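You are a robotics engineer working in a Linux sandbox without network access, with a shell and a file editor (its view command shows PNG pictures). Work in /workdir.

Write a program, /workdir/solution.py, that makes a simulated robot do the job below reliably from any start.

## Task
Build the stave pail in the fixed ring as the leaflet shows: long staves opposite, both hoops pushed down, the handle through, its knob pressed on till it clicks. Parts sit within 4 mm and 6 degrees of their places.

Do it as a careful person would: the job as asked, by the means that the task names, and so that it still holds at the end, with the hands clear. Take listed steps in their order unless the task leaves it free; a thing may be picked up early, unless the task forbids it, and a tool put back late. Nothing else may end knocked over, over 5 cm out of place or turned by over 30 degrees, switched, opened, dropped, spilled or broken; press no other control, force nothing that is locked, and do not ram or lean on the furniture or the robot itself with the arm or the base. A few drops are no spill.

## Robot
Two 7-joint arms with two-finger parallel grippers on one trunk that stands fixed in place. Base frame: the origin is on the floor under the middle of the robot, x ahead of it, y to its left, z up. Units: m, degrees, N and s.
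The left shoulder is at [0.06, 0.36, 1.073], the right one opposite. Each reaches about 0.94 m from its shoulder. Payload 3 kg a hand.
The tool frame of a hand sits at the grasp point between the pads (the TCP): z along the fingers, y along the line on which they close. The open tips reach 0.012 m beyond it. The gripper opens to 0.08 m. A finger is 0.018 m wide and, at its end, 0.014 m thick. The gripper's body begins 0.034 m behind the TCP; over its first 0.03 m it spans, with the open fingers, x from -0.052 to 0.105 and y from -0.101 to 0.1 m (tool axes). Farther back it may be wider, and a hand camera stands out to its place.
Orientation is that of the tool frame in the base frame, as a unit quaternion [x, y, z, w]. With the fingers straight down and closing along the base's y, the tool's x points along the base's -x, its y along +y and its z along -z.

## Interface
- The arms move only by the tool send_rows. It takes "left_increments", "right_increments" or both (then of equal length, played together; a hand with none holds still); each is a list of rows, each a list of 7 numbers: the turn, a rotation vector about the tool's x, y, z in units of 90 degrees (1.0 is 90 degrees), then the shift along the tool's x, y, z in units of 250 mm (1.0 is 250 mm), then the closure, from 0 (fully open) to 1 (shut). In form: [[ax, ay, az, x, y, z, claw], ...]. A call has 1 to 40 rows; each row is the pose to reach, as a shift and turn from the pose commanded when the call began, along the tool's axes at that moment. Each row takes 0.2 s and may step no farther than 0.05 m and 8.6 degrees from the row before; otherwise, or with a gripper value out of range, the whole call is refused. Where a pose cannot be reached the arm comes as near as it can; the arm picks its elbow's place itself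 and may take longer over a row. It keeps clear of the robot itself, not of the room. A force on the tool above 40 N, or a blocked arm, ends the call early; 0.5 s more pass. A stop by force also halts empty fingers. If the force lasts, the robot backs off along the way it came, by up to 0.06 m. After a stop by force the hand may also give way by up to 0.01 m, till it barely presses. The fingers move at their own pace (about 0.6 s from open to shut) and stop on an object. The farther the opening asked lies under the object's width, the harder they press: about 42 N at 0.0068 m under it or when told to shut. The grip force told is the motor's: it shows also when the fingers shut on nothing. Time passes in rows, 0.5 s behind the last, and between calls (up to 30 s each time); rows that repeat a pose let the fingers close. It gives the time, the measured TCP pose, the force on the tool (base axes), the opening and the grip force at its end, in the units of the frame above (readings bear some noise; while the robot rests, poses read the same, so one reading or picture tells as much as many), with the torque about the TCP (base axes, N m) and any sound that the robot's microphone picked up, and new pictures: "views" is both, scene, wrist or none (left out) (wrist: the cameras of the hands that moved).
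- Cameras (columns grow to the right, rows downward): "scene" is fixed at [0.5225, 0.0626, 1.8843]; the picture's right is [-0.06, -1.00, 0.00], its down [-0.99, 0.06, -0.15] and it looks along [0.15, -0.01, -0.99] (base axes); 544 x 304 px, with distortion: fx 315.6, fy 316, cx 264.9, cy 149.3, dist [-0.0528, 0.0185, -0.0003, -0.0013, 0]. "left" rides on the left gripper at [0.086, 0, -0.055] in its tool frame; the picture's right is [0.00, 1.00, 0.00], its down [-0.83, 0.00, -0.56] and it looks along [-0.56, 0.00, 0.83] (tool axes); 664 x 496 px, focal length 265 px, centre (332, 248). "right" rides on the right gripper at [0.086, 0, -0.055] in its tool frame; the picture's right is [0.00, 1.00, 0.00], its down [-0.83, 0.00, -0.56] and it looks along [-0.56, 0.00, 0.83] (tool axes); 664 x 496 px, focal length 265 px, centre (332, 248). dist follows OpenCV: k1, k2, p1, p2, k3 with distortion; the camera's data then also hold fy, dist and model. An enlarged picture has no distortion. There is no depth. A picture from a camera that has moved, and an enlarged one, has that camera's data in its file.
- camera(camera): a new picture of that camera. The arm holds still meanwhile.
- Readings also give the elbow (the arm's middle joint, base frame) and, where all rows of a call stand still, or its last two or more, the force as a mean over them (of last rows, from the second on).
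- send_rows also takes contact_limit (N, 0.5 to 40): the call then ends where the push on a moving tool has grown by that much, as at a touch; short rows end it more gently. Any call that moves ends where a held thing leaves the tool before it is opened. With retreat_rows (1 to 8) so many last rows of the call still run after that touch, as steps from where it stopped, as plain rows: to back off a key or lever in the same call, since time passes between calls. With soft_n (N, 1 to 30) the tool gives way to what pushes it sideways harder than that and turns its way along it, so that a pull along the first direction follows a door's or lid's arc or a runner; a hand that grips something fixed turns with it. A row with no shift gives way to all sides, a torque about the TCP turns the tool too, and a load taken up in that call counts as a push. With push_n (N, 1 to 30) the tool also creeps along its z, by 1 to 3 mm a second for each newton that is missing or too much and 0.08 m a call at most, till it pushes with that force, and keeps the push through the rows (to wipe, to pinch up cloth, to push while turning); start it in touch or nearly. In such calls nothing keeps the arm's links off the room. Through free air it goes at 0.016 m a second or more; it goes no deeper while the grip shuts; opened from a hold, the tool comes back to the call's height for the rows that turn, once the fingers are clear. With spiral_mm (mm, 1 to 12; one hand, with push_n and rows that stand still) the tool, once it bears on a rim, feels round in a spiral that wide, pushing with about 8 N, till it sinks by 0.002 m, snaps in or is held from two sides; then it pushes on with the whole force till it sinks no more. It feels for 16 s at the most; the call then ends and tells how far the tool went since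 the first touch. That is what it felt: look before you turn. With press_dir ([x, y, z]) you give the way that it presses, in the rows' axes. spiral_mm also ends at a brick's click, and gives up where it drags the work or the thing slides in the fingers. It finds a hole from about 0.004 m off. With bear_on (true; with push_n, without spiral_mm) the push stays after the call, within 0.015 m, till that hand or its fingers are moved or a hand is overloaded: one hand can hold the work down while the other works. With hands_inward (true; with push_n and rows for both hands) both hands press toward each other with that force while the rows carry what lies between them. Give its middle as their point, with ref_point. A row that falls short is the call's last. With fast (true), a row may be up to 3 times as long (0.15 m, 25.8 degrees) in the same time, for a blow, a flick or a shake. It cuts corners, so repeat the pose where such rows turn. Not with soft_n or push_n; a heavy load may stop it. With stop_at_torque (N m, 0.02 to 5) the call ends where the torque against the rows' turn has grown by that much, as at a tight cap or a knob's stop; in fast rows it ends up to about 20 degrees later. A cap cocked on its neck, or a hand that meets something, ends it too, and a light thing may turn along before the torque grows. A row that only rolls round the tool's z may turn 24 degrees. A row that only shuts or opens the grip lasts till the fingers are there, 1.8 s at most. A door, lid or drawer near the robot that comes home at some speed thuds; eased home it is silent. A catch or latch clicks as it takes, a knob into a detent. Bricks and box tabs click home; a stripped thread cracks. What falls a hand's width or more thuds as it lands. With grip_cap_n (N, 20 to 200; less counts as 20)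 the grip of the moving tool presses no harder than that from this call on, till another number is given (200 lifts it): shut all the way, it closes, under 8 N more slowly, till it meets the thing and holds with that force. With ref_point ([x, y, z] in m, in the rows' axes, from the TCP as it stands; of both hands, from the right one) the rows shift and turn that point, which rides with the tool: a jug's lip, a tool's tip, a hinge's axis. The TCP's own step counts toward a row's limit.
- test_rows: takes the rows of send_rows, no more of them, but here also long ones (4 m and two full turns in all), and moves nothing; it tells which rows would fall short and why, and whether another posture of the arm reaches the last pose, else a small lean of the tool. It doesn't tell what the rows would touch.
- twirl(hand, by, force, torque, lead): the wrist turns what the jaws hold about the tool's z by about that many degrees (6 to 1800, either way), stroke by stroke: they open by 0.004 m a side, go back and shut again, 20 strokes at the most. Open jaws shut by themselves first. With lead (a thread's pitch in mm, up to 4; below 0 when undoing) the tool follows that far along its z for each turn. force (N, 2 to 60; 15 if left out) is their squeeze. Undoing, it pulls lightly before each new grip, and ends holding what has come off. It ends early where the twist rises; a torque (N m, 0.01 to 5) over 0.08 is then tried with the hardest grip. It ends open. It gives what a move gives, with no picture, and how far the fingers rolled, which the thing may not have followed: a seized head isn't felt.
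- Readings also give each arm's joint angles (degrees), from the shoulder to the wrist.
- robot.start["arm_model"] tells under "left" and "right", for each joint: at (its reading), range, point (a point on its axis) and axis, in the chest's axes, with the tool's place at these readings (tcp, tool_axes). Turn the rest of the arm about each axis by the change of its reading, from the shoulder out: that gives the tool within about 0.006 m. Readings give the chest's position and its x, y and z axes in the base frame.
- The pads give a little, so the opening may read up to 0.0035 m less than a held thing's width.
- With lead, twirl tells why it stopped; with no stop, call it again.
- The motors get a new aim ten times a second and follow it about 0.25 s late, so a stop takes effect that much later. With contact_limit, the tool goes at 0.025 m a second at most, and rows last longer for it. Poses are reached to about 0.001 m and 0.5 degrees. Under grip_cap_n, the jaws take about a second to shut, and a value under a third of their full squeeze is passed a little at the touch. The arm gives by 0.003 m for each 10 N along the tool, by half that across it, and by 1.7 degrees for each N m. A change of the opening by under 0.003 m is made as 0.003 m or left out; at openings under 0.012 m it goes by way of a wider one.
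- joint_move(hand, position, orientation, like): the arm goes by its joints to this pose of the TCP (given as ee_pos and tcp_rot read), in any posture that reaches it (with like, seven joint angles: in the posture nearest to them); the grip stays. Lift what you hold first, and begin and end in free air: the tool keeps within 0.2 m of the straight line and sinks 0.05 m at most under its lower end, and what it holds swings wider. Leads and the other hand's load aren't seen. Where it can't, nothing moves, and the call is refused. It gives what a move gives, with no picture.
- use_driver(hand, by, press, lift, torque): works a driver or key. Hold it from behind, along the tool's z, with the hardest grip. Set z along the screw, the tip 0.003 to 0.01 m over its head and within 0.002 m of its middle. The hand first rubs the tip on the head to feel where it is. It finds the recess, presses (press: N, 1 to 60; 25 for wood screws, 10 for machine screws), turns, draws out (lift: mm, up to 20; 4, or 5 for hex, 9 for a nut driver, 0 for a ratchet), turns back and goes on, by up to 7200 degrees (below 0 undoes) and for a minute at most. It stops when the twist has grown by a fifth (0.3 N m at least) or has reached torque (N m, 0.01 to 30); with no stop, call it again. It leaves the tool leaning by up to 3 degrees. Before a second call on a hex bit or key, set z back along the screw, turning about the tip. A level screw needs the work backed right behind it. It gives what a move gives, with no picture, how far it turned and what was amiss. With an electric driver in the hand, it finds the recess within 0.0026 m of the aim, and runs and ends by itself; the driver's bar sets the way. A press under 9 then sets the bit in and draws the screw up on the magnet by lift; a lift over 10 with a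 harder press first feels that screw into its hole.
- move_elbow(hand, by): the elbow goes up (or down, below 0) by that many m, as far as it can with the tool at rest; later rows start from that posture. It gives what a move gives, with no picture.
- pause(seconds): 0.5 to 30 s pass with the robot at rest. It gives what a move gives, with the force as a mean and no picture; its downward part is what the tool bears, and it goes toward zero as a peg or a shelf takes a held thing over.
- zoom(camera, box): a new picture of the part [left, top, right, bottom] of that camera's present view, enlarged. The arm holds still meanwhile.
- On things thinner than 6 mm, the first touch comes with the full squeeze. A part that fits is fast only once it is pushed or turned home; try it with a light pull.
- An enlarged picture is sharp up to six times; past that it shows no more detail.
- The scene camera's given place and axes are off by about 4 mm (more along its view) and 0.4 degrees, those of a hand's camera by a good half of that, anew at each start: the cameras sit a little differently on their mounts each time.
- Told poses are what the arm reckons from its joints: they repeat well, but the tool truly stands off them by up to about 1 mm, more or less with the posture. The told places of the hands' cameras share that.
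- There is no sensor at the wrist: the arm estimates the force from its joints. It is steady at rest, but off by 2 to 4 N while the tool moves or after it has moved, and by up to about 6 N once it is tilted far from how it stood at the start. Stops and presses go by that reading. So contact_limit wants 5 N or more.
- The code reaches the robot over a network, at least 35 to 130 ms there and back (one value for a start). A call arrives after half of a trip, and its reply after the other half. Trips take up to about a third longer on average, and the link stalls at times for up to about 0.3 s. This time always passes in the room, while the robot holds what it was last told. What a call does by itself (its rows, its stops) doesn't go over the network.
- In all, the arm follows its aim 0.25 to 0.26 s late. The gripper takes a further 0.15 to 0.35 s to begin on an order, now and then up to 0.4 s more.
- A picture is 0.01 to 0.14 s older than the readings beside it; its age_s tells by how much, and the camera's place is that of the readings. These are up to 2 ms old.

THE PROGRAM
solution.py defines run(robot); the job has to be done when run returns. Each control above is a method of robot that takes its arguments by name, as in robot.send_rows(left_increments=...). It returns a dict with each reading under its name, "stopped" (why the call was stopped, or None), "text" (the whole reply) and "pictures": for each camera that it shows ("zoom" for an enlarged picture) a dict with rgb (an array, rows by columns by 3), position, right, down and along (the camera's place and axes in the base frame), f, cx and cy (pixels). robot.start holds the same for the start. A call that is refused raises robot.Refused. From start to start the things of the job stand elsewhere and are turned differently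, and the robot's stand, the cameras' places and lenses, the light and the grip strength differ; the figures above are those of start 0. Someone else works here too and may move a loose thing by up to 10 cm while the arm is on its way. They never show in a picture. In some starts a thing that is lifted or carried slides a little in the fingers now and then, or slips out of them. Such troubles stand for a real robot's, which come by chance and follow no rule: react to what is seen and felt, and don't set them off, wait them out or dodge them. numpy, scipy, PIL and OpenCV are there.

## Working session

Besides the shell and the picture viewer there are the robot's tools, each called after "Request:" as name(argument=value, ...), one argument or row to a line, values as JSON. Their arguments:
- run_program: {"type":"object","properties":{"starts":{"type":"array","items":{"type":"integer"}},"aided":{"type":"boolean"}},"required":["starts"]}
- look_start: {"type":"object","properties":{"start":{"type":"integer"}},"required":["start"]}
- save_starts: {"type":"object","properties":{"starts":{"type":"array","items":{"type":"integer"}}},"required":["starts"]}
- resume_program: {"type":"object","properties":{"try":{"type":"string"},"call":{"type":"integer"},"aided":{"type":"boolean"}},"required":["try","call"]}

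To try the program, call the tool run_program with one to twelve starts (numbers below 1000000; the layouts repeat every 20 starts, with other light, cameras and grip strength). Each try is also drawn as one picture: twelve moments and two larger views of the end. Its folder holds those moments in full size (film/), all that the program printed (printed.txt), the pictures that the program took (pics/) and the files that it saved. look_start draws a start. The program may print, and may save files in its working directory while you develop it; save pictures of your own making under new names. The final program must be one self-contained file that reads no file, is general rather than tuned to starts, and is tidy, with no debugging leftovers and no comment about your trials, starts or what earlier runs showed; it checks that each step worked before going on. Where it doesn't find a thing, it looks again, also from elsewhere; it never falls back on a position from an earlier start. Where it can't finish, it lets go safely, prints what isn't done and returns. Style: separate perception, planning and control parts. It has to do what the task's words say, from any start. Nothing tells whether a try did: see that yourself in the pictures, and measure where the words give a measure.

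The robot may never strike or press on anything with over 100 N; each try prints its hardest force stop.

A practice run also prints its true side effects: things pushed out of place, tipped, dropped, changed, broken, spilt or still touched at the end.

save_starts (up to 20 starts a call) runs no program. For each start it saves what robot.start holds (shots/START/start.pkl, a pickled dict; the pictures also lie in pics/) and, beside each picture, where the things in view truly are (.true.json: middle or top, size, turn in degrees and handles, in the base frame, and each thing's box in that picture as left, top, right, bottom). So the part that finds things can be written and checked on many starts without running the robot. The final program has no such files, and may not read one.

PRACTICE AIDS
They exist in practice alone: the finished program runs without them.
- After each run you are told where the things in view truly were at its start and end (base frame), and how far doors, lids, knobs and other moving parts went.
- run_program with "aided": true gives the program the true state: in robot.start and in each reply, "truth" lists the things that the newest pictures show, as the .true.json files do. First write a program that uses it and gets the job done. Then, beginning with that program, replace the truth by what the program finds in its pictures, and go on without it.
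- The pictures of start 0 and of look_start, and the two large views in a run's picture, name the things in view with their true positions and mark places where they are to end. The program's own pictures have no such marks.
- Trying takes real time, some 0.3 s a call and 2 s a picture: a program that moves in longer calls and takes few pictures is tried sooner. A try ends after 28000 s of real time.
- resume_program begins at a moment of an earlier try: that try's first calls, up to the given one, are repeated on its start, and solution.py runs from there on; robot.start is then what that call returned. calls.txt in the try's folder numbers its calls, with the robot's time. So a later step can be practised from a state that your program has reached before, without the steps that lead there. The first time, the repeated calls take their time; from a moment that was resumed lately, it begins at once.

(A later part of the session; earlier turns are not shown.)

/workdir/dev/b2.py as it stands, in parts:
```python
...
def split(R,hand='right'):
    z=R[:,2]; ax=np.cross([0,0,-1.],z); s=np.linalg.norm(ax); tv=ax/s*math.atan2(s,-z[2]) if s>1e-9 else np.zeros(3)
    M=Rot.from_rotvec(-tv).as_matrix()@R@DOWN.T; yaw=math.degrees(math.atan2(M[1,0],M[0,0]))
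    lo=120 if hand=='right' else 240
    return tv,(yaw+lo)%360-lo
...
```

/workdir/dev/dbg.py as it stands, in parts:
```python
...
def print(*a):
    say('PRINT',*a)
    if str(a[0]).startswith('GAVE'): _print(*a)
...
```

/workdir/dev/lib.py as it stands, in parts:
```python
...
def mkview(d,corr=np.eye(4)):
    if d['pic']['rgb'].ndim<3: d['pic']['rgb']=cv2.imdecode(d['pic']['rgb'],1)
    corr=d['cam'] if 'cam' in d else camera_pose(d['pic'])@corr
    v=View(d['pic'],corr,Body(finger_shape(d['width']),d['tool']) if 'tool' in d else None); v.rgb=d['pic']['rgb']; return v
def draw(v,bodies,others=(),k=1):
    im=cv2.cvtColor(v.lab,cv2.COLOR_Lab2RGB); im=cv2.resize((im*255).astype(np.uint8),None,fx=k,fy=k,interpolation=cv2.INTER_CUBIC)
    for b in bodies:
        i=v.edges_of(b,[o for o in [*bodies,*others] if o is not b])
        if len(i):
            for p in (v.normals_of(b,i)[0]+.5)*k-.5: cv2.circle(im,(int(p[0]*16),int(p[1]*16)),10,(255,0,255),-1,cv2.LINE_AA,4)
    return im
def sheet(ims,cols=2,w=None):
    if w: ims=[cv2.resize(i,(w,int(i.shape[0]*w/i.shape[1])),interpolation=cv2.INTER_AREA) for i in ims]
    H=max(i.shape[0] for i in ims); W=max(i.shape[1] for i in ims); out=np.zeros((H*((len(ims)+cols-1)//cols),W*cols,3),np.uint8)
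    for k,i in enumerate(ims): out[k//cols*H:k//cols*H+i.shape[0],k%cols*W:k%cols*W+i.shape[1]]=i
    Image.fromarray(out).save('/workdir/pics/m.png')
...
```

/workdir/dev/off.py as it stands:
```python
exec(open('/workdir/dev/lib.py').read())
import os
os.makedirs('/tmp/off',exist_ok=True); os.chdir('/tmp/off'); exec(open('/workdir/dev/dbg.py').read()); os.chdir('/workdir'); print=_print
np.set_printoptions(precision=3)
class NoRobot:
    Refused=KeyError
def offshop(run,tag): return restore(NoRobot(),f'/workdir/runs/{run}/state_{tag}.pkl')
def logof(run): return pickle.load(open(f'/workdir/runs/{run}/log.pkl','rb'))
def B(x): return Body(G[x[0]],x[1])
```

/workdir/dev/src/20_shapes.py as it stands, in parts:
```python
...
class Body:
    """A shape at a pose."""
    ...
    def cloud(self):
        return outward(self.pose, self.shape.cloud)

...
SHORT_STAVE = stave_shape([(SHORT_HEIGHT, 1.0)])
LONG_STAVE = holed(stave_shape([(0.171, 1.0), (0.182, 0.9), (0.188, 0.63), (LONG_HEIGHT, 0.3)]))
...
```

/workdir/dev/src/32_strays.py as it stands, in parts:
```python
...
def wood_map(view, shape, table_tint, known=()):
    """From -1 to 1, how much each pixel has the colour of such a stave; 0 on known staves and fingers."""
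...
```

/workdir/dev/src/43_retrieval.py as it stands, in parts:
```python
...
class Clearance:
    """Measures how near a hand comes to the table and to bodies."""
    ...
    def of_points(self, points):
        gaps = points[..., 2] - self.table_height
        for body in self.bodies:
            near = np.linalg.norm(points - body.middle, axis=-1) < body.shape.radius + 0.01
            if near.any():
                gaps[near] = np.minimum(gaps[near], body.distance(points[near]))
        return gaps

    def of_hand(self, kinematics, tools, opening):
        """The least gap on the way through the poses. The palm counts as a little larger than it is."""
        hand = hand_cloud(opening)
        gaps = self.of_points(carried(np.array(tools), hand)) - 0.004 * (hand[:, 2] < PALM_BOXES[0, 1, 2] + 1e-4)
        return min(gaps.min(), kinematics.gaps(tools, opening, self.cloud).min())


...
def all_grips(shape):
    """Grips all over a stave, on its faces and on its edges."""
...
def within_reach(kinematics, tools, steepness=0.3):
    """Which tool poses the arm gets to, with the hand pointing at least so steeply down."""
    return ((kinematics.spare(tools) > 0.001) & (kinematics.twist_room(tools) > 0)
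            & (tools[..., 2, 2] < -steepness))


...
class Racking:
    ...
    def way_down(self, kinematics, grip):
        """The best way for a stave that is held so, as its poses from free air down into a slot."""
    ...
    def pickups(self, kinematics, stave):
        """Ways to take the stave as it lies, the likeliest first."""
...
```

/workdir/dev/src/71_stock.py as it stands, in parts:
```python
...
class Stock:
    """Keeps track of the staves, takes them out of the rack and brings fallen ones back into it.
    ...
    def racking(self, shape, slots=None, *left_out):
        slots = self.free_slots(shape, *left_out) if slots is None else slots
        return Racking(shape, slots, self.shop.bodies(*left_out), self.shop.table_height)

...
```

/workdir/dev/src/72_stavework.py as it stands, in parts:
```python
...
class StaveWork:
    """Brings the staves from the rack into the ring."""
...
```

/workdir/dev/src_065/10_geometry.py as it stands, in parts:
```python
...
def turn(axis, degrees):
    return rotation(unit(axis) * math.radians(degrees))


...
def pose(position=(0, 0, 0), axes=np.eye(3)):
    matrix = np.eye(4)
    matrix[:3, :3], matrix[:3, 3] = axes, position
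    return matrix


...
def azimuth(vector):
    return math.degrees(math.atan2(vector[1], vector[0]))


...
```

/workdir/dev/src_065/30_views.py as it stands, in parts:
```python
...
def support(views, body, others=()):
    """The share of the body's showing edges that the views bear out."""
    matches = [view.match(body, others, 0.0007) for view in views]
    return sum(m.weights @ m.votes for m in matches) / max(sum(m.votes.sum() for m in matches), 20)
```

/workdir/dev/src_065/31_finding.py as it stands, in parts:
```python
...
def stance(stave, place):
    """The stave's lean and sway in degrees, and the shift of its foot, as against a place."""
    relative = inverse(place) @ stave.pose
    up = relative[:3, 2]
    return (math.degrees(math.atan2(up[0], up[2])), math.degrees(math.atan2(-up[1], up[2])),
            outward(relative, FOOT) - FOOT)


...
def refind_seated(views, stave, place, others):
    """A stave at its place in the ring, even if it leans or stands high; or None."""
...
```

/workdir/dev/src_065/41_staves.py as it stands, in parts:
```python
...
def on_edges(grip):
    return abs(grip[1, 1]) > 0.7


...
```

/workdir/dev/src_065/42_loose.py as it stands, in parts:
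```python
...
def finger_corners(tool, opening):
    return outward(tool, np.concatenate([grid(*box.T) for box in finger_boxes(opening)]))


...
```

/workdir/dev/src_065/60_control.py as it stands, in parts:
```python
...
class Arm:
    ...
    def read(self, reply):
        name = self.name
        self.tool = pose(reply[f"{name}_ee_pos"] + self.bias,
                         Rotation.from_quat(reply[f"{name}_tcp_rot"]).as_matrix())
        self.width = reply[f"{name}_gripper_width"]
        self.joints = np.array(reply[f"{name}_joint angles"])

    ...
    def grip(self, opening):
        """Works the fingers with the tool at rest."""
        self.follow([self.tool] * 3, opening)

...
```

```bash
cd /workdir; cat dev/t12.py; cat > dev/t22.py <<'E'
exec(open('/workdir/dev/t12.py').read().split('if __name__')[0]) if False else exec(open('/workdir/dev/off.py').read())
run=sys.argv[1]
L=logof(run)
for e in L:
    if len(e['views'])>=6 and e['fn']=='refind_seated' and abs(e['views'][-1]['call']-int(sys.argv[2]))<30:
        views=[mkview(v) for v in e['views']]; break
shop=offshop(run,'r'+sys.argv[2])
print([v['call'] for v in e['views']])
print([round(azimuth(b.pose[:3,0])) for b in shop.seated])
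places=[Body(s,shop.pail@pose(axes=turn(Z,d))) for s,d in [(LONG_STAVE,90),(LONG_STAVE,-90)]+[(SHORT_STAVE,d) for d in StaveWork.SHORT_PLACES]]
for home in places:
    others=[shop.rack,*shop.base]+[b for b in places if b is not home]
    st=refind_seated(views,home,home.pose,others)
    print(round(azimuth(home.pose[:3,0])),st and (np.array(stance(st,home.pose)[:2]),stance(st,home.pose)[2]*1e3,round(support(views,st,others),2),[round(support([v],st,others),2) for v in views]))
sheet([draw(v,places,shop.base) for v in views[-4:]],2)
E
rm -f pics/m.png; python3 dev/t22.py 068_start76 1305
```

```text
exec(open('/workdir/dev/off.py').read())
def reviews(run):
    L=logof(run); return {e['views'][-1]['call']:e for e in L if len(e['views'])>=5 and e['fn']=='refind_seated'}
if __name__=='__main__':
  for n,c in ((69,445),(70,370)):
    e=reviews(f'065_start{n}')[c]; views=[mkview(d) for d in e['views']]
    home,place,others=e['args']; home=B(home); others=[B(x) for x in others]
    print([ (nm(b.shape)[:3],(b.middle*1e3).round()) for b in others])
    s=refind_seated(views,home,place,others); print(s and (stance(s,place),support(views,s,others)),support(views,home,others),[round(support([v],home,others),2) for v in views])
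[1273, 1278, 1283, 1288, 1293, 1299, 1305]
[90, -90, 126, -54, 54, 18, 162, -126, -18]
90 (array([ 0.139, -0.385]), array([-0.796, -0.897, -0.156]), np.float64(0.78), [np.float64(0.0), np.float64(0.24), np.float64(0.0), np.float64(0.82), np.float64(0.69), np.float64(0.76), np.float64(0.82)])
-90 (array([ 0.289, -0.078]), array([-0.632, -0.314, -0.292]), np.float64(0.74), [np.float64(0.0), np.float64(0.0), np.float64(0.63), np.float64(0.68), np.float64(0.69), np.float64(0.78), np.float64(0.81)])
-54 (array([0.003, 0.139]), array([ 0.523, -0.122, -0.171]), np.float64(0.67), [np.float64(0.2), np.float64(0.0), np.float64(0.73), np.float64(0.6), np.float64(0.57), np.float64(0.57), np.float64(0.73)])
-18 (array([-0.127,  0.232]), array([ 0.899, -1.369, -0.08 ]), np.float64(0.58), [np.float64(0.0), np.float64(0.0), np.float64(0.35), np.float64(0.4), np.float64(0.46), np.float64(0.48), np.float64(0.77)])
18 (array([0.042, 0.191]), array([ 0.003, -0.991, -0.376]), np.float64(0.68), [np.float64(0.0), np.float64(0.0), np.float64(0.0), np.float64(0.0), np.float64(0.69), np.float64(0.63), np.float64(0.76)])
54 (array([-0.401, -0.238]), array([ 0.025, -0.503,  0.854]), np.float64(0.67), [np.float64(0.0), np.float64(0.0), np.float64(0.0), np.float64(0.0), np.float64(0.62), np.float64(0.64), np.float64(0.73)])
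-126 (array([-0.336, -0.028]), array([ 1.4  , -0.188,  0.212]), np.float64(0.64), [np.float64(0.23), np.float64(0.39), np.float64(0.02), np.float64(0.65), np.float64(0.68), np.float64(0.79), np.float64(0.63)])
126 (array([-0.135, -0.267]), array([-0.412, -0.157,  0.052]), np.float64(0.8), [np.float64(0.06), np.float64(0.75), np.float64(0.03), np.float64(0.84), np.float64(0.74), np.float64(0.82), np.float64(0.83)])
-162 (array([-0.879, -0.13 ]), array([ 1.814, -1.334, -0.473]), np.float64(0.48), [np.float64(0.29), np.float64(0.46), np.float64(0.21), np.float64(0.57), np.float64(0.43), np.float64(0.66), np.float64(0.53)])
162 (array([-0.035,  0.065]), array([0.346, 1.544, 0.382]), np.float64(0.71), [np.float64(0.64), np.float64(0.76), np.float64(0.62), np.float64(0.87), np.float64(0.52), np.float64(0.7), np.float64(0.81)])
```

View /workdir/pics/m.png

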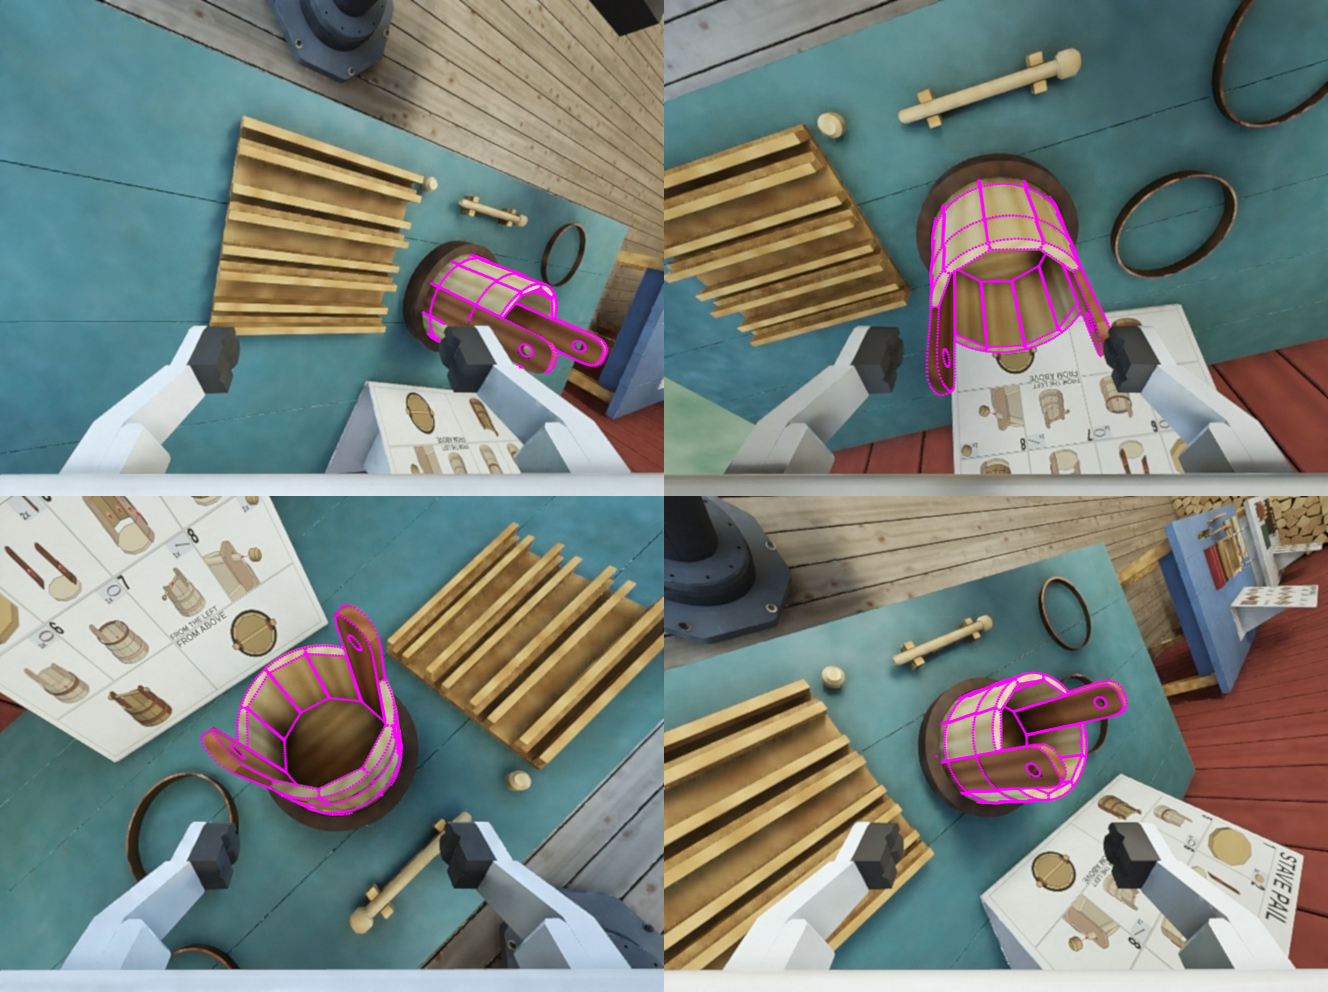

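```bash
cd /workdir; cat > dev/t23.py <<'E'
exec(open('/workdir/dev/off.py').read())
def review_views(run,call):
    for e in logof(run):
        if len(e['views'])>=5 and e['fn']=='refind_seated' and -45<e['views'][-1]['call']-call<=0: return [mkview(v) for v in e['views']],e
if __name__=='__main__':
  run=sys.argv[1]; views,e=review_views(run,int(sys.argv[2]))
  shop=offshop(run,'r'+sys.argv[2])
  known=shop.racked+shop.seated
  print([(t['centre'],t['tilt'],t['yaw']) for t in e['views'][-2]['truth'] if t['tilt']>20 and 'stave' in t['name']])
  ims=[]
  for v in views[-3:]:
    ims+=[draw(v,[],shop.base),np.repeat(((wood_map(v,SHORT_STAVE,shop.tint,known)+1)*127).astype(np.uint8)[...,None],3,2)]
  sheet(ims,2)
E
rm -f pics/m.png; python3 dev/t23.py 068_start83 704
```

```text
[([0.822, 0.104, 0.774], 87, 19.0)]
```

View /workdir/pics/m.png

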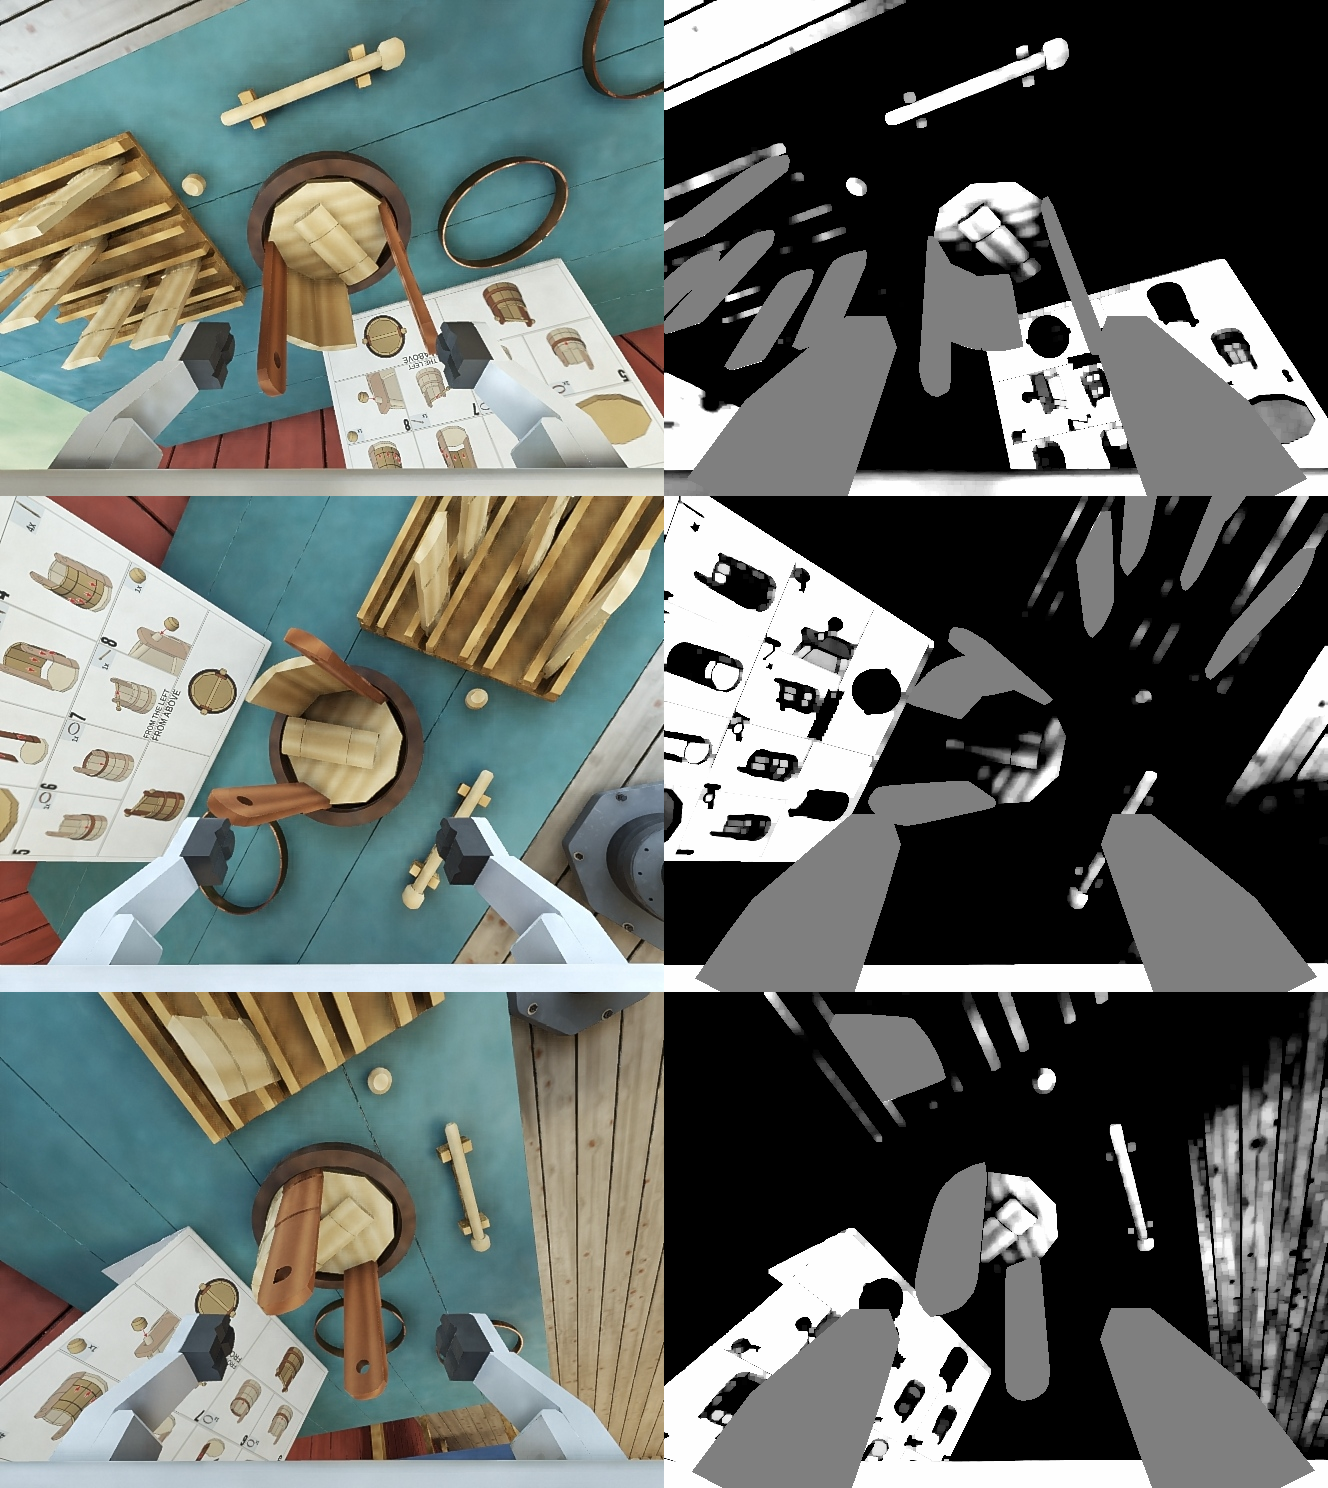

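```bash
cd /workdir; cat dev/src/43_retrieval.py; sed -n 175,255p dev/src/20_shapes.py
```

```text
# ======================================================================================
# Planning: bringing a fallen stave back into the rack
# ======================================================================================

FIRM_BITE = 0.011


class Clearance:
    """Measures how near a hand comes to the table and to bodies."""

    def __init__(self, bodies, table_height):
        self.bodies, self.table_height, self.cloud = bodies, table_height, cloud_of(bodies)

    def of_points(self, points):
        gaps = points[..., 2] - self.table_height
        for body in self.bodies:
            near = np.linalg.norm(points - body.middle, axis=-1) < body.shape.radius + 0.01
            if near.any():
                gaps[near] = np.minimum(gaps[near], body.distance(points[near]))
        return gaps

    def of_hand(self, kinematics, tools, opening):
        """The least gap on the way through the poses. The palm counts as a little larger than it is."""
        hand = hand_cloud(opening)
        gaps = self.of_points(carried(np.array(tools), hand)) - 0.004 * (hand[:, 2] < PALM_BOXES[0, 1, 2] + 1e-4)
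        return min(gaps.min(), kinematics.gaps(tools, opening, self.cloud).min())


@dataclass
class Grip:
    """The tool in a stave's frame, and how far the pads then reach over the stave."""
    pose: np.ndarray
    bite: float


@functools.cache
def all_grips(shape):
    """Grips all over a stave, on its faces and on its edges."""
    length = 2 * shape.middle[2]
    heights = np.linspace(0.02, min(length - 0.015, HOLE_HEIGHT), 6)
    rim = [(0, 0, STAVE_UP), (0, length, -STAVE_UP), *((way, h, -way * Y) for way in (-1, 1) for h in heights)]
    grips = []
    for (way, height, inwards), slant, side, depth in itertools.product(
            rim, range(-45, 46, 15), (-1, 1), (0.007, 0.011, 0.016)):
        spot = [mid_wall(height) + 0.001, 0.31 * way * outer_radius(height, 1), height]
        at_rim = pose(spot, frame(turn(STAVE_OUT, slant) @ inwards, side * STAVE_OUT))
        grips.append(Grip(backed(at_rim, FINGERTIP - depth), depth - 0.002))
    for height, face, slant, side, depth in itertools.product(
            heights, (-1, 1), range(-54, 55, 9), (-1, 1), (0.0025, 0.005, 0.008, 0.012, 0.016)):
        axes = frame(turn(Y, slant) @ STAVE_OUT * face, side * Y)
        corner = 0.95 * outer_radius(height, np.searchsorted(LEDGES, height))
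        ahead = depth - 0.009 * abs(axes[:, 0] @ STAVE_OUT)
        tips = pose([corner, 0, height] + ahead * face * STAVE_OUT, axes)
        grips.append(Grip(backed(tips, FINGERTIP), depth + 0.004 * (face > 0)))
    cloud = shape.cloud
    return [grip for grip in grips if hand_distance(grip.pose, opening_for(grip.pose), cloud).min() > 0.004]


def within_reach(kinematics, tools, steepness=0.3):
    """Which tool poses the arm gets to, with the hand pointing at least so steeply down."""
    return ((kinematics.spare(tools) > 0.001) & (kinematics.twist_room(tools) > 0)
            & (tools[..., 2, 2] < -steepness))


def go_together(first, second):
    """Whether two hands can come to, hold and leave one stave by these grips."""
    if np.linalg.norm(backed(first, 0.22)[:3, 3] - backed(second, 0.22)[:3, 3]) < 0.27:
        return False
    return all(hand_distance(backed(own, back), opening_for(own),
                             outward(other, hand_cloud(opening_for(other)))).min() > 0.008
               for own, other in ((first, second), (second, first)) for back in (0, 0.03))


@dataclass
class Pickup:
    """A way to take a stave as it lies. Shutting turns it between the pads till it is held by `grip`."""
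    cost: float
    tool: np.ndarray = None
    grip: np.ndarray = None
    opening: float = None
    way: np.ndarray = None


class Racking:
    """Plans how a stave of some shape gets into one of the slots, past the bodies on the table."""

    EXCHANGE_COST = 0.02

    def __init__(self, shape, slots, bodies, table_height):
        self.shape, self.slots, self.floor = shape, np.reshape(slots, (-1, 4, 4)), table_height + RACK_HEIGHT
        self.clearance = Clearance(bodies, table_height)
        self.relief = Relief(self.floor, self.clearance.cloud)

    def way_down(self, kinematics, grip):
        """The best way for a stave that is held so, as its poses from free air down into a slot."""
        options = []
        for slot in self.slots[within_reach(kinematics, self.slots @ grip)]:
            staves = np.array([leaning(slot, 0, 0, (0.0005, 0, rise)) for rise in (0.002, *np.arange(0.04, 0.2, 0.02))])
            cloud = np.concatenate([self.shape.cloud, outward(grip, hand_cloud(opening_for(grip)))])
            free = self.relief.clears(staves, cloud) & (np.arange(len(staves)) > 1)
            staves = staves[:free.argmax() + 1]
            tools = staves @ grip
            if free.any() and within_reach(kinematics, tools).all():
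                gap = self.clearance.of_hand(kinematics, tools, opening_for(grip))
                if gap > 0.002:
                    options.append(Option(shortfall(gap, 0.008) + shortfall(kinematics.spare(tools).min(), 0.008)
                                          + 0.001 * (len(tools) - 3), staves[::-1]))
        return cheapest(options)

    def pickups(self, kinematics, stave):
        """Ways to take the stave as it lies, the likeliest first."""
        picks = []
        for grip in all_grips(self.shape):
            for roll in (0, -6, 6, -12, 12) if on_edges(grip.pose) else (0, -12, 12, -25, 25, -40, 40):
                bite = grip.bite - np.mean(widths_for(grip.pose)) / 2 * math.sin(math.radians(abs(roll)))
                if bite > 0.003:
                    tool = twisted(stave.pose @ grip.pose, np.r_[0, 0, 0, math.radians(roll), 0, 0], FINGERTIP * Z)
                    lever = np.linalg.norm(grip.pose[:3, 3] - self.shape.middle)
                    picks.append(Pickup(1.5 * shortfall(bite, FIRM_BITE) + 2e-4 * abs(roll) + 0.02 * lever,
                                        tool, grip.pose, opening_for(grip.pose) + 3e-4 * abs(roll)))
        tools = np.array([(pick.tool, shifted(pick.tool, 0.1 * Z)) for pick in picks])
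        picks = list(itertools.compress(picks, within_reach(kinematics, tools, 0.5).all(axis=1)
                                        & (kinematics.ease(tools) > 0).all(axis=1)))
        with_stave = Clearance([stave, *self.clearance.bodies], self.clearance.table_height)

        def likelihood(pick):
            return pick.cost + self.EXCHANGE_COST * (not within_reach(kinematics, self.slots @ pick.grip).any())

        for pick in sorted(picks, key=likelihood):
            if (with_stave.of_points(finger_corners(pick.tool, pick.opening)).min() > 0.0005
                    and self.clearance.of_hand(kinematics, [pick.tool], round(np.mean(widths_for(pick.grip)), 3)) > 0):
                for pick.way in (-pick.tool[:3, 2], Z):
                    way_in = [shifted(pick.tool, distance * pick.way) for distance in (0, 0.01, 0.025, 0.05, 0.09)]
                    if with_stave.of_hand(kinematics, way_in, pick.opening) > 0.0005:
                        yield pick
                        break

    def best_pickup(self, arms, stave, spot, random):
        """The arm and the pickup that lead best to a slot, if need be by way of the other hand; or None."""
        options = []
        for kinematics in arms:
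            for pick in itertools.islice(self.pickups(kinematics, stave), 40):
                onward = self.way_down(kinematics, pick.grip).cost
                options.append((pick.cost + min(onward, self.EXCHANGE_COST) + random.uniform(0, 0.002),
                                onward < math.inf, kinematics, pick))
        for _, direct, kinematics, pick in sorted(options, key=lambda option: option[0]):
            if direct or self.exchange(kinematics, *all_but(arms, kinematics), pick.grip, spot):
                return kinematics, pick
        return None

    @functools.cache
    def good_grips(self, kinematics):
        """The firm grips by which the arm gets a stave into a slot, the best first."""
        grips = [Option(self.way_down(kinematics, grip.pose).cost
                        + 0.02 * (2 * self.shape.middle[2] - grip.pose[2, 3]), grip.pose)
                 for grip in all_grips(self.shape) if grip.bite > FIRM_BITE]
        return [grip.pose for grip in sorted(grips, key=lambda grip: grip.cost) if grip.cost < math.inf]

    def exchange(self, giver, taker, grip, spot):
        """The taker's grip and the stave's pose over the spot, for passing it from hand to hand; or None."""
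        fitting = (other for other in self.good_grips(taker) if go_together(grip, other))
        for other in itertools.islice(fitting, 6):
            stave = self._meeting((giver, taker), (grip, other), spot)
            if stave is not None:
                return other, stave
        return None

    def _meeting(self, arms, grips, spot):
        random, count = np.random.default_rng(0), 30000
        staves = np.tile(np.eye(4), (count, 1, 1))
        staves[:, :3, :3] = Rotation.from_quat(random.normal(size=(count, 4))).as_matrix()
        offsets = random.uniform((-0.03, -0.05, 0.08), (0.03, 0.05, 0.25), (count, 3))
        staves[:, :3, 3] = spot + offsets - staves[:, :3, :3] @ self.shape.middle
        costs = offsets[:, 2].copy()
        for kinematics, grip in zip(arms, grips):
            for tools in (staves @ grip, staves @ backed(grip, 0.08)):
                from_own_side = -tools[:, 1, 2] * np.sign(kinematics.shoulder[1])
                costs += (shortfall(kinematics.ease(tools), 0.7) + 0.1 * shortfall(from_own_side, 0.6)
                          + np.where(within_reach(kinematics, tools, 0.2), 0, math.inf))
        hands = [outward(grip, hand_cloud(opening_for(grip))) for grip in grips]
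        staves = staves[np.argsort(costs)[:min(500, np.sum(costs < 0.7))]]
        for stave in staves[self.relief.clears(staves, np.concatenate([self.shape.cloud, *hands]))][:30]:
            reliefs = (Relief(self.floor, np.concatenate([self.clearance.cloud, outward(stave, hand),
                                                          outward(stave, self.shape.cloud)])) for hand in hands[::-1])
            if all(relief.clears(stave @ backed(grip, 0.08), hand_cloud(opening_for(grip)))
                   for relief, grip in zip(reliefs, grips)):
                return stave
        return None


    shape = annulus(list(itertools.product((radius - wall / 2, radius + wall / 2), (0, height))))
    shape.wall_radius, shape.height, shape.ledge = radius, height, ledge
    return shape


def hoop_seat(shape, pail):
    return pail @ pose(shape.ledge * Z)


SHORT_STAVE = stave_shape([(SHORT_HEIGHT, 1.0)])
LONG_STAVE = holed(stave_shape([(0.171, 1.0), (0.182, 0.9), (0.188, 0.63), (LONG_HEIGHT, 0.3)]))
BROAD_HOOP = hoop_shape(0.0824, 0.018, LEDGES[0])
NARROW_HOOP = hoop_shape(0.0769, 0.012, LEDGES[1])
RING = annulus([(0.0848, RING_FOOT), (RING_RADIUS, RING_FOOT), (RING_RADIUS, RING_TOP),
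                (0.0867, RING_TOP), (0.0848, RING_TOP - 0.002)])
BOTTOM = Shape([revolved([(BOTTOM_APOTHEM / math.cos(math.radians(STAVE_SPAN / 2)), height)
                          for height in (0, BOTTOM_THICKNESS)],
                         np.arange(STAVE_COUNT) * STAVE_SPAN)])
RING_DISC = lathed([(RING_RADIUS, RING_FOOT), (RING_RADIUS, RING_TOP)])
RACK = Shape([grid((-0.123, 0.123), (-0.125, 0.125), (0, RACK_HEIGHT))])

# The handle's origin is at its tip, the knob's at the mouth of its hole; z is their axis.
ROD_RADIUS, ROD_LENGTH, HEAD_RADIUS = 0.006, 0.16, 0.011
KNOB_DEPTH, REST_HEIGHT = 0.012, 0.018
KNOB_PROFILE = np.array([(0.0085, 0), (HEAD_RADIUS, 0.003), (HEAD_RADIUS, 0.015), (0.007, 0.02)])
KNOB = lathed(KNOB_PROFILE)
HANDLE = lathed([(0.003, 0), (ROD_RADIUS, 0.003), (ROD_RADIUS, ROD_LENGTH)], KNOB_PROFILE + [0, ROD_LENGTH])
HANDLE.sharp[:] = False

# The hand in its tool frame, as (lowest corner, highest corner) boxes. A finger's boxes count y
# from its pad.
FULL_OPENING, FINGERTIP = 0.08, 0.012
WRIST_RADIUS, WRIST_BULGE = 0.06, 0.075
PALM_BOXES = np.array([
    [(-0.019, -0.102, -0.11), (0.019, 0.102, -0.034)],
    [(-0.026, -0.07, -0.11), (0.026, 0.07, -0.055)],
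    [(-0.032, -0.04, -0.11), (0.032, 0.04, -0.075)],
    [(-0.052, -0.019, -0.085), (-0.02, 0.019, -0.046)],
    [(0.072, -0.014, -0.086), (0.11, 0.014, -0.05)],
    [(0.02, -0.006, -0.1), (0.08, 0.006, -0.068)],
    [(-0.044, -0.044, -0.3), (0.044, 0.044, -0.1)]])
FINGER_BOXES = np.array([
    [(-0.009, 0, -0.008), (0.009, 0.014, FINGERTIP)],
    [(-0.0105, 0, -0.018), (0.0105, 0.02, -0.008)],
    [(-0.011, 0, -0.034), (0.011, 0.026, -0.018)]])


def finger_boxes(opening):
    boxes = FINGER_BOXES + Y * opening / 2
    return np.concatenate([boxes, np.sort(boxes * [1, -1, 1], axis=1)])


def hand_boxes(opening):
    return np.concatenate([PALM_BOXES, finger_boxes(opening)])


def hand_distance(tool, opening, points):
    """How far each point is from the hand; negative inside."""
    boxes = hand_boxes(opening)
    beyond = (np.abs(inward(tool, points)[:, None] - boxes.mean(axis=1))
              - (boxes[:, 1] - boxes[:, 0]) / 2)
    return (np.linalg.norm(np.maximum(beyond, 0), axis=2)
            + np.minimum(beyond.max(axis=2), 0)).min(axis=1)


@functools.cache
def hand_cloud(opening, spacing=0.014):
    """Points on the hand's surface, in the tool frame."""
    clouds = []
    for low, high in hand_boxes(opening):
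        points = grid(*(np.linspace(a, b, math.ceil((b - a) / spacing) + 1)
                        for a, b in zip(low, high)))
        clouds.append(points[(np.isclose(points, low) | np.isclose(points, high)).any(axis=1)])
    cloud = np.concatenate(clouds)
    return cloud[hand_distance(np.eye(4), opening, cloud) > -1e-4]


def finger_shape(opening):
    return Shape([grid(*box.T) for box in finger_boxes(opening)], 1.0)
```

```bash
cd /workdir; cat > dev/t24.py <<'E'
exec(open('/workdir/dev/t23.py').read().split('if __name__')[0])
run=sys.argv[1]; views,e=review_views(run,int(sys.argv[2]))
shop=offshop(run,'r'+sys.argv[2])
sheet([draw(v,shop.strays,shop.base+shop.seated) for v in views[-3:-1]],2)
E
rm -f pics/m.png; python3 dev/t24.py 068_start83 1218
```

```text
(no output)
```

View /workdir/pics/m.png

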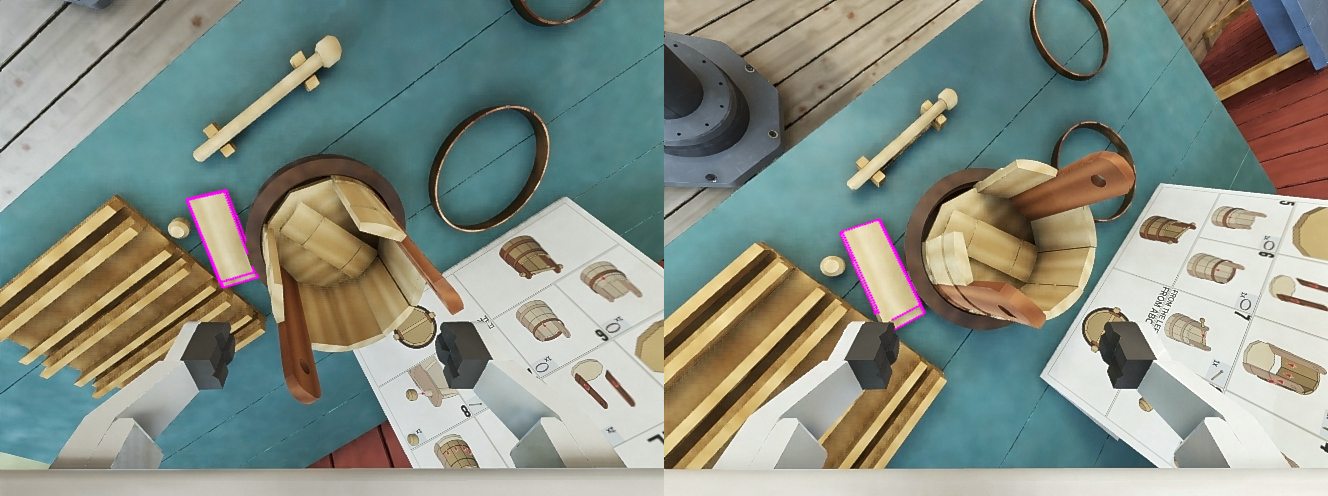

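```bash
cd /workdir; cat > dev/t25.py <<'E'
exec(open('/workdir/dev/off.py').read())
shop=offshop(sys.argv[1],sys.argv[2])
places=[Body(s,shop.pail@pose(axes=turn(Z,d))) for s,d in [(LONG_STAVE,90),(LONG_STAVE,-90)]+[(SHORT_STAVE,d) for d in StaveWork.SHORT_PLACES]]
stock=Stock(shop,places); st=shop.strays[0]; R=stock.racking(st.shape,None,st)
print(st.middle,shop.table_height,st.cloud[:,2].min(),st.cloud[:,2].max())
for arm in shop.arms:
    P=list(R.pickups(arm.kinematics,st)); print(arm.name,len(P))
    for p in P[:8]: print('  ',round(p.cost*1e3,1),p.grip[:3,3]*1e3,p.tool[:3,2],R.way_down(arm.kinematics,p.grip).cost)
W=Clearance([st,*R.clearance.bodies],shop.table_height)
for g in all_grips(st.shape):
    t=st.pose@g.pose
    if on_edges(g.pose) and t[2,2]<-.5 and g.pose[2,3]>.08 and t[2,0]>-.01 and g.bite<.013:
        print(g.bite,g.pose[:3,3]*1e3,t[:3,2],t[:3,0],[bool(within_reach(a.kinematics,t,.5)) for a in shop.arms],'%.1f %.1f'%(1e3*W.of_points(finger_corners(t,.072)).min(),1e3*R.clearance.of_hand(shop.right.kinematics,[t],.072)))
E
python3 dev/t25.py 068_start83 p1228
```

```text
[ 0.734 -0.008  0.746] 0.7391468365060755 0.7392531924093713 0.75775689906542
left 0
right 0
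0.006500000000000001 [61.46  0.   80.39] [ 0.513 -0.356 -0.781] [ 0.743 -0.272  0.612] [True, True] -3.8 -8.4
0.009000000000000001 [63.957  0.    80.52 ] [ 0.513 -0.356 -0.781] [ 0.743 -0.272  0.612] [True, True] -6.3 -8.7
0.012 [66.953  0.    80.677] [ 0.513 -0.356 -0.781] [ 0.743 -0.272  0.612] [True, True] -9.3 -10.1
0.006500000000000001 [61.534  0.    81.827] [ 0.622 -0.395 -0.676] [ 0.654 -0.213  0.726] [True, True] -4.5 -10.2
0.009000000000000001 [64.031  0.    81.958] [ 0.622 -0.395 -0.676] [ 0.654 -0.213  0.726] [True, True] -6.3 -12.0
0.012 [67.027  0.    82.115] [ 0.622 -0.395 -0.676] [ 0.654 -0.213  0.726] [True, True] -9.2 -14.1
0.006500000000000001 [61.984  0.    83.076] [ 0.717 -0.423 -0.554] [ 0.548 -0.149  0.823] [True, True] -4.2 -14.1
0.009000000000000001 [64.481  0.    83.206] [ 0.717 -0.423 -0.554] [ 0.548 -0.149  0.823] [True, True] -6.2 -15.6
0.006500000000000001 [61.303  0.    84.302] [-0.548  0.149 -0.823] [-0.717  0.423  0.554] [False, False] -4.5 -22.9
0.009000000000000001 [63.799  0.    84.433] [-0.548  0.149 -0.823] [-0.717  0.423  0.554] [False, False] -6.5 -22.4
0.012 [66.795  0.    84.59 ] [-0.548  0.149 -0.823] [-0.717  0.423  0.554] [False, False] -9.4 -22.3
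0.006500000000000001 [61.439  0.    85.917] [-0.429  0.081 -0.9  ] [-0.794  0.441  0.418] [False, False] -5.7 -23.8
0.009000000000000001 [63.935  0.    86.048] [-0.429  0.081 -0.9  ] [-0.794  0.441  0.418] [False, False] -6.4 -22.7
0.012 [66.931  0.    86.205] [-0.429  0.081 -0.9  ] [-0.794  0.441  0.418] [False, False] -9.4 -23.2
0.006500000000000001 [61.931  0.    87.685] [-0.3    0.011 -0.954] [-0.851  0.448  0.273] [False, False] -4.9 -24.6
0.009000000000000001 [64.427  0.    87.816] [-0.3    0.011 -0.954] [-0.851  0.448  0.273] [False, False] -6.4 -24.6
0.012 [67.423  0.    87.973] [-0.3    0.011 -0.954] [-0.851  0.448  0.273] [False, False] -9.4 -23.7
0.006500000000000001 [62.767  0.    89.562] [-0.163 -0.059 -0.985] [-0.888  0.445  0.12 ] [True, True] -3.9 -21.7
0.009000000000000001 [65.264  0.    89.693] [-0.163 -0.059 -0.985] [-0.888  0.445  0.12 ] [True, True] -6.4 -21.3
0.012 [68.26  0.   89.85] [-0.163 -0.059 -0.985] [-0.888  0.445  0.12 ] [True, True] -9.4 -21.3
0.006500000000000001 [63.928  0.    91.503] [-0.022 -0.128 -0.992] [ 0.902 -0.43   0.036] [True, True] -4.7 -10.2
0.009000000000000001 [66.424  0.    91.634] [-0.022 -0.128 -0.992] [ 0.902 -0.43   0.036] [True, True] -7.0 -10.4
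0.012 [69.42   0.    91.791] [-0.022 -0.128 -0.992] [ 0.902 -0.43   0.036] [True, True] -10.0 -10.5
0.006500000000000001 [62.571  0.    93.311] [ 0.119 -0.194 -0.974] [ 0.895 -0.404  0.19 ] [True, True] -4.8 -5.5
0.009000000000000001 [65.067  0.    93.442] [ 0.119 -0.194 -0.974] [ 0.895 -0.404  0.19 ] [True, True] -7.0 -7.0
0.012 [68.063  0.    93.599] [ 0.119 -0.194 -0.974] [ 0.895 -0.404  0.19 ] [True, True] -10.0 -10.0
0.006500000000000001 [61.543  0.    95.091] [ 0.258 -0.255 -0.932] [ 0.865 -0.369  0.34 ] [True, True] -4.5 -6.1
0.009000000000000001 [64.039  0.    95.222] [ 0.258 -0.255 -0.932] [ 0.865 -0.369  0.34 ] [True, True] -7.0 -7.9
0.012 [67.035  0.    95.379] [ 0.258 -0.255 -0.932] [ 0.865 -0.369  0.34 ] [True, True] -10.0 -10.0
0.006500000000000001 [60.868  0.    96.798] [ 0.39  -0.309 -0.867] [ 0.814 -0.325  0.482] [True, True] -4.5 -8.7
0.009000000000000001 [63.365  0.    96.929] [ 0.39  -0.309 -0.867] [ 0.814 -0.325  0.482] [True, True] -7.0 -8.3
0.012 [66.361  0.    97.086] [ 0.39  -0.309 -0.867] [ 0.814 -0.325  0.482] [True, True] -10.0 -10.0
0.006500000000000001 [60.564  0.    98.39 ] [ 0.513 -0.356 -0.781] [ 0.743 -0.272  0.612] [True, True] -4.5 -7.1
0.009000000000000001 [63.061  0.    98.52 ] [ 0.513 -0.356 -0.781] [ 0.743 -0.272  0.612] [True, True] -7.0 -8.6
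0.012 [66.057  0.    98.677] [ 0.513 -0.356 -0.781] [ 0.743 -0.272  0.612] [True, True] -9.9 -9.9
0.006500000000000001 [60.638  0.    99.827] [ 0.622 -0.395 -0.676] [ 0.654 -0.213  0.726] [True, True] -4.9 -11.3
0.009000000000000001 [63.135  0.    99.958] [ 0.622 -0.395 -0.676] [ 0.654 -0.213  0.726] [True, True] -6.9 -11.4
0.012 [ 66.131   0.    100.115] [ 0.622 -0.395 -0.676] [ 0.654 -0.213  0.726] [True, True] -9.9 -13.5
0.006500000000000001 [ 61.088   0.    101.076] [ 0.717 -0.423 -0.554] [ 0.548 -0.149  0.823] [True, True] -4.4 -11.3
0.009000000000000001 [ 63.585   0.    101.206] [ 0.717 -0.423 -0.554] [ 0.548 -0.149  0.823] [True, True] -6.9 -11.3
0.012 [ 66.581   0.    101.363] [ 0.717 -0.423 -0.554] [ 0.548 -0.149  0.823] [True, True] -9.9 -13.3
0.006500000000000001 [ 58.364   0.    102.302] [-0.548  0.149 -0.823] [-0.717  0.423  0.554] [False, False] -4.6 -24.6
0.009000000000000001 [ 60.86    0.    102.433] [-0.548  0.149 -0.823] [-0.717  0.423  0.554] [False, False] -5.1 -23.9
0.012 [ 63.856   0.    102.59 ] [-0.548  0.149 -0.823] [-0.717  0.423  0.554] [False, False] -8.1 -25.2
0.006500000000000001 [ 58.5     0.    103.917] [-0.429  0.081 -0.9  ] [-0.794  0.441  0.418] [False, False] -3.2 -23.8
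0.009000000000000001 [ 60.996   0.    104.048] [-0.429  0.081 -0.9  ] [-0.794  0.441  0.418] [False, False] -5.1 -24.3
0.012 [ 63.992   0.    104.205] [-0.429  0.081 -0.9  ] [-0.794  0.441  0.418] [False, False] -8.1 -23.2
0.006500000000000001 [ 58.992   0.    105.685] [-0.3    0.011 -0.954] [-0.851  0.448  0.273] [True, True] -3.2 -20.6
0.009000000000000001 [ 61.489   0.    105.816] [-0.3    0.011 -0.954] [-0.851  0.448  0.273] [True, True] -5.1 -21.1
0.012 [ 64.485   0.    105.973] [-0.3    0.011 -0.954] [-0.851  0.448  0.273] [True, True] -8.1 -21.3
0.006500000000000001 [ 59.829   0.    107.562] [-0.163 -0.059 -0.985] [-0.888  0.445  0.12 ] [True, True] -4.1 -8.5
0.009000000000000001 [ 62.325   0.    107.693] [-0.163 -0.059 -0.985] [-0.888  0.445  0.12 ] [True, True] -5.1 -8.3
0.012 [ 65.321   0.    107.85 ] [-0.163 -0.059 -0.985] [-0.888  0.445  0.12 ] [True, True] -8.0 -8.1
0.006500000000000001 [ 60.989   0.    109.503] [-0.022 -0.128 -0.992] [ 0.902 -0.43   0.036] [True, True] -4.4 -5.0
0.009000000000000001 [ 63.485   0.    109.634] [-0.022 -0.128 -0.992] [ 0.902 -0.43   0.036] [True, True] -5.7 -6.8
0.012 [ 66.481   0.    109.791] [-0.022 -0.128 -0.992] [ 0.902 -0.43   0.036] [True, True] -8.7 -8.7
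0.006500000000000001 [ 59.632   0.    111.311] [ 0.119 -0.194 -0.974] [ 0.895 -0.404  0.19 ] [True, True] -3.2 -4.7
0.009000000000000001 [ 62.129   0.    111.442] [ 0.119 -0.194 -0.974] [ 0.895 -0.404  0.19 ] [True, True] -5.7 -6.4
0.012 [ 65.125   0.    111.599] [ 0.119 -0.194 -0.974] [ 0.895 -0.404  0.19 ] [True, True] -8.7 -8.7
0.006500000000000001 [ 58.604   0.    113.091] [ 0.258 -0.255 -0.932] [ 0.865 -0.369  0.34 ] [True, True] -3.9 -3.9
0.009000000000000001 [ 61.101   0.    113.222] [ 0.258 -0.255 -0.932] [ 0.865 -0.369  0.34 ] [True, True] -5.7 -5.7
0.012 [ 64.096   0.    113.379] [ 0.258 -0.255 -0.932] [ 0.865 -0.369  0.34 ] [True, True] -8.7 -8.7
0.006500000000000001 [ 57.93    0.    114.798] [ 0.39  -0.309 -0.867] [ 0.814 -0.325  0.482] [True, True] -3.5 -3.5
0.009000000000000001 [ 60.426   0.    114.929] [ 0.39  -0.309 -0.867] [ 0.814 -0.325  0.482] [True, True] -5.7 -5.7
0.012 [ 63.422   0.    115.086] [ 0.39  -0.309 -0.867] [ 0.814 -0.325  0.482] [True, True] -8.6 -8.6
0.006500000000000001 [ 57.626   0.    116.39 ] [ 0.513 -0.356 -0.781] [ 0.743 -0.272  0.612] [True, True] -3.2 -3.2
0.009000000000000001 [ 60.122   0.    116.52 ] [ 0.513 -0.356 -0.781] [ 0.743 -0.272  0.612] [True, True] -5.6 -5.6
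0.012 [ 63.118   0.    116.677] [ 0.513 -0.356 -0.781] [ 0.743 -0.272  0.612] [True, True] -8.6 -8.6
0.006500000000000001 [ 57.699   0.    117.827] [ 0.622 -0.395 -0.676] [ 0.654 -0.213  0.726] [True, True] -3.1 -3.1
0.009000000000000001 [ 60.196   0.    117.958] [ 0.622 -0.395 -0.676] [ 0.654 -0.213  0.726] [True, True] -5.6 -5.6
0.012 [ 63.192   0.    118.115] [ 0.622 -0.395 -0.676] [ 0.654 -0.213  0.726] [True, True] -8.6 -8.6
0.006500000000000001 [ 58.149   0.    119.076] [ 0.717 -0.423 -0.554] [ 0.548 -0.149  0.823] [True, True] -3.1 -6.5
0.009000000000000001 [ 60.646   0.    119.206] [ 0.717 -0.423 -0.554] [ 0.548 -0.149  0.823] [True, True] -5.6 -9.0
0.012 [ 63.642   0.    119.363] [ 0.717 -0.423 -0.554] [ 0.548 -0.149  0.823] [True, True] -8.5 -11.9
```

```bash
cd /workdir; tail -22 runs/068_start86/dbg.txt | cut -c1-250; ls runs/068_start86/pics | tail -8; ls runs/068_start86/film; cat > dev/t26.py <<'E'
exec(open('/workdir/dev/off.py').read())
L=logof('068_start86'); ims=[]
for e in L:
    if e['fn']=='fp' and e['views'][0]['call']>673: ims.append(draw(mkview(e['views'][0]),[])); T=e['views'][0]['truth']
print([t for t in T if 'narrow' in t['name']])
sheet(ims[:4],2)
E
rm -f pics/m.png; python3 dev/t26.py
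```

```text
[752] footprints NARROW_HOOP [(576, 130, 745), (580, 72, 745), (1090, -385, 745)]
[760] resting NONE
[770] resting NONE
[770] PRINT GAVE UP 3 it is nowhere to be seen
[770] Traceback (most recent call last):
  File "solution.py", line 3209, in job
    steps[k][1]()
    ~~~~~~~~~~~^^
  File "solution.py", line 2772, in run
    self.lay_on(shop.left)
    ~~~~~~~~~~~^^^^^^^^^^^
  File "solution.py", line 2790, in lay_on
    shop.fetch(arm, self.shape, hoop_grips, goals, HOOP_OPENING, self.WIDTHS)
    ~~~~~~~~~~^^^^^^^^^^^^^^^^^^^^^^^^^^^^^^^^^^^^^^^^^^^^^^^^^^^^^^^^^^^^^^^
  File "solution.py", line 2167, in fetch
    body, view = self.locate(arm, shape)
                 ~~~~~~~~~~~^^^^^^^^^^^^
  File "solution.py", line 2160, in locate
    raise Trouble("it is nowhere to be seen")
<run_path>.Trouble: it is nowhere to be seen

[770] STATE fail
813_zoom.json
813_zoom.png
818_zoom.json
818_zoom.png
823_zoom.json
823_zoom.png
828_zoom.json
828_zoom.png
00_0s.png
01_36s.png
02_74s.png
03_125s.png
04_180s.png
05_266s.png
06_377s.png
07_551s.png
08_721s.png
09_888s.png
10_1039s.png
11_1213s.png
[{'name': 'narrow hoop', 'centre': [0.767, 0.156, 0.834], 'size': [0.156, 0.156, 0.012], 'yaw': 15.0, 'tilt': 59, 'foot_top_z': [0.74, 0.929]}]
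```

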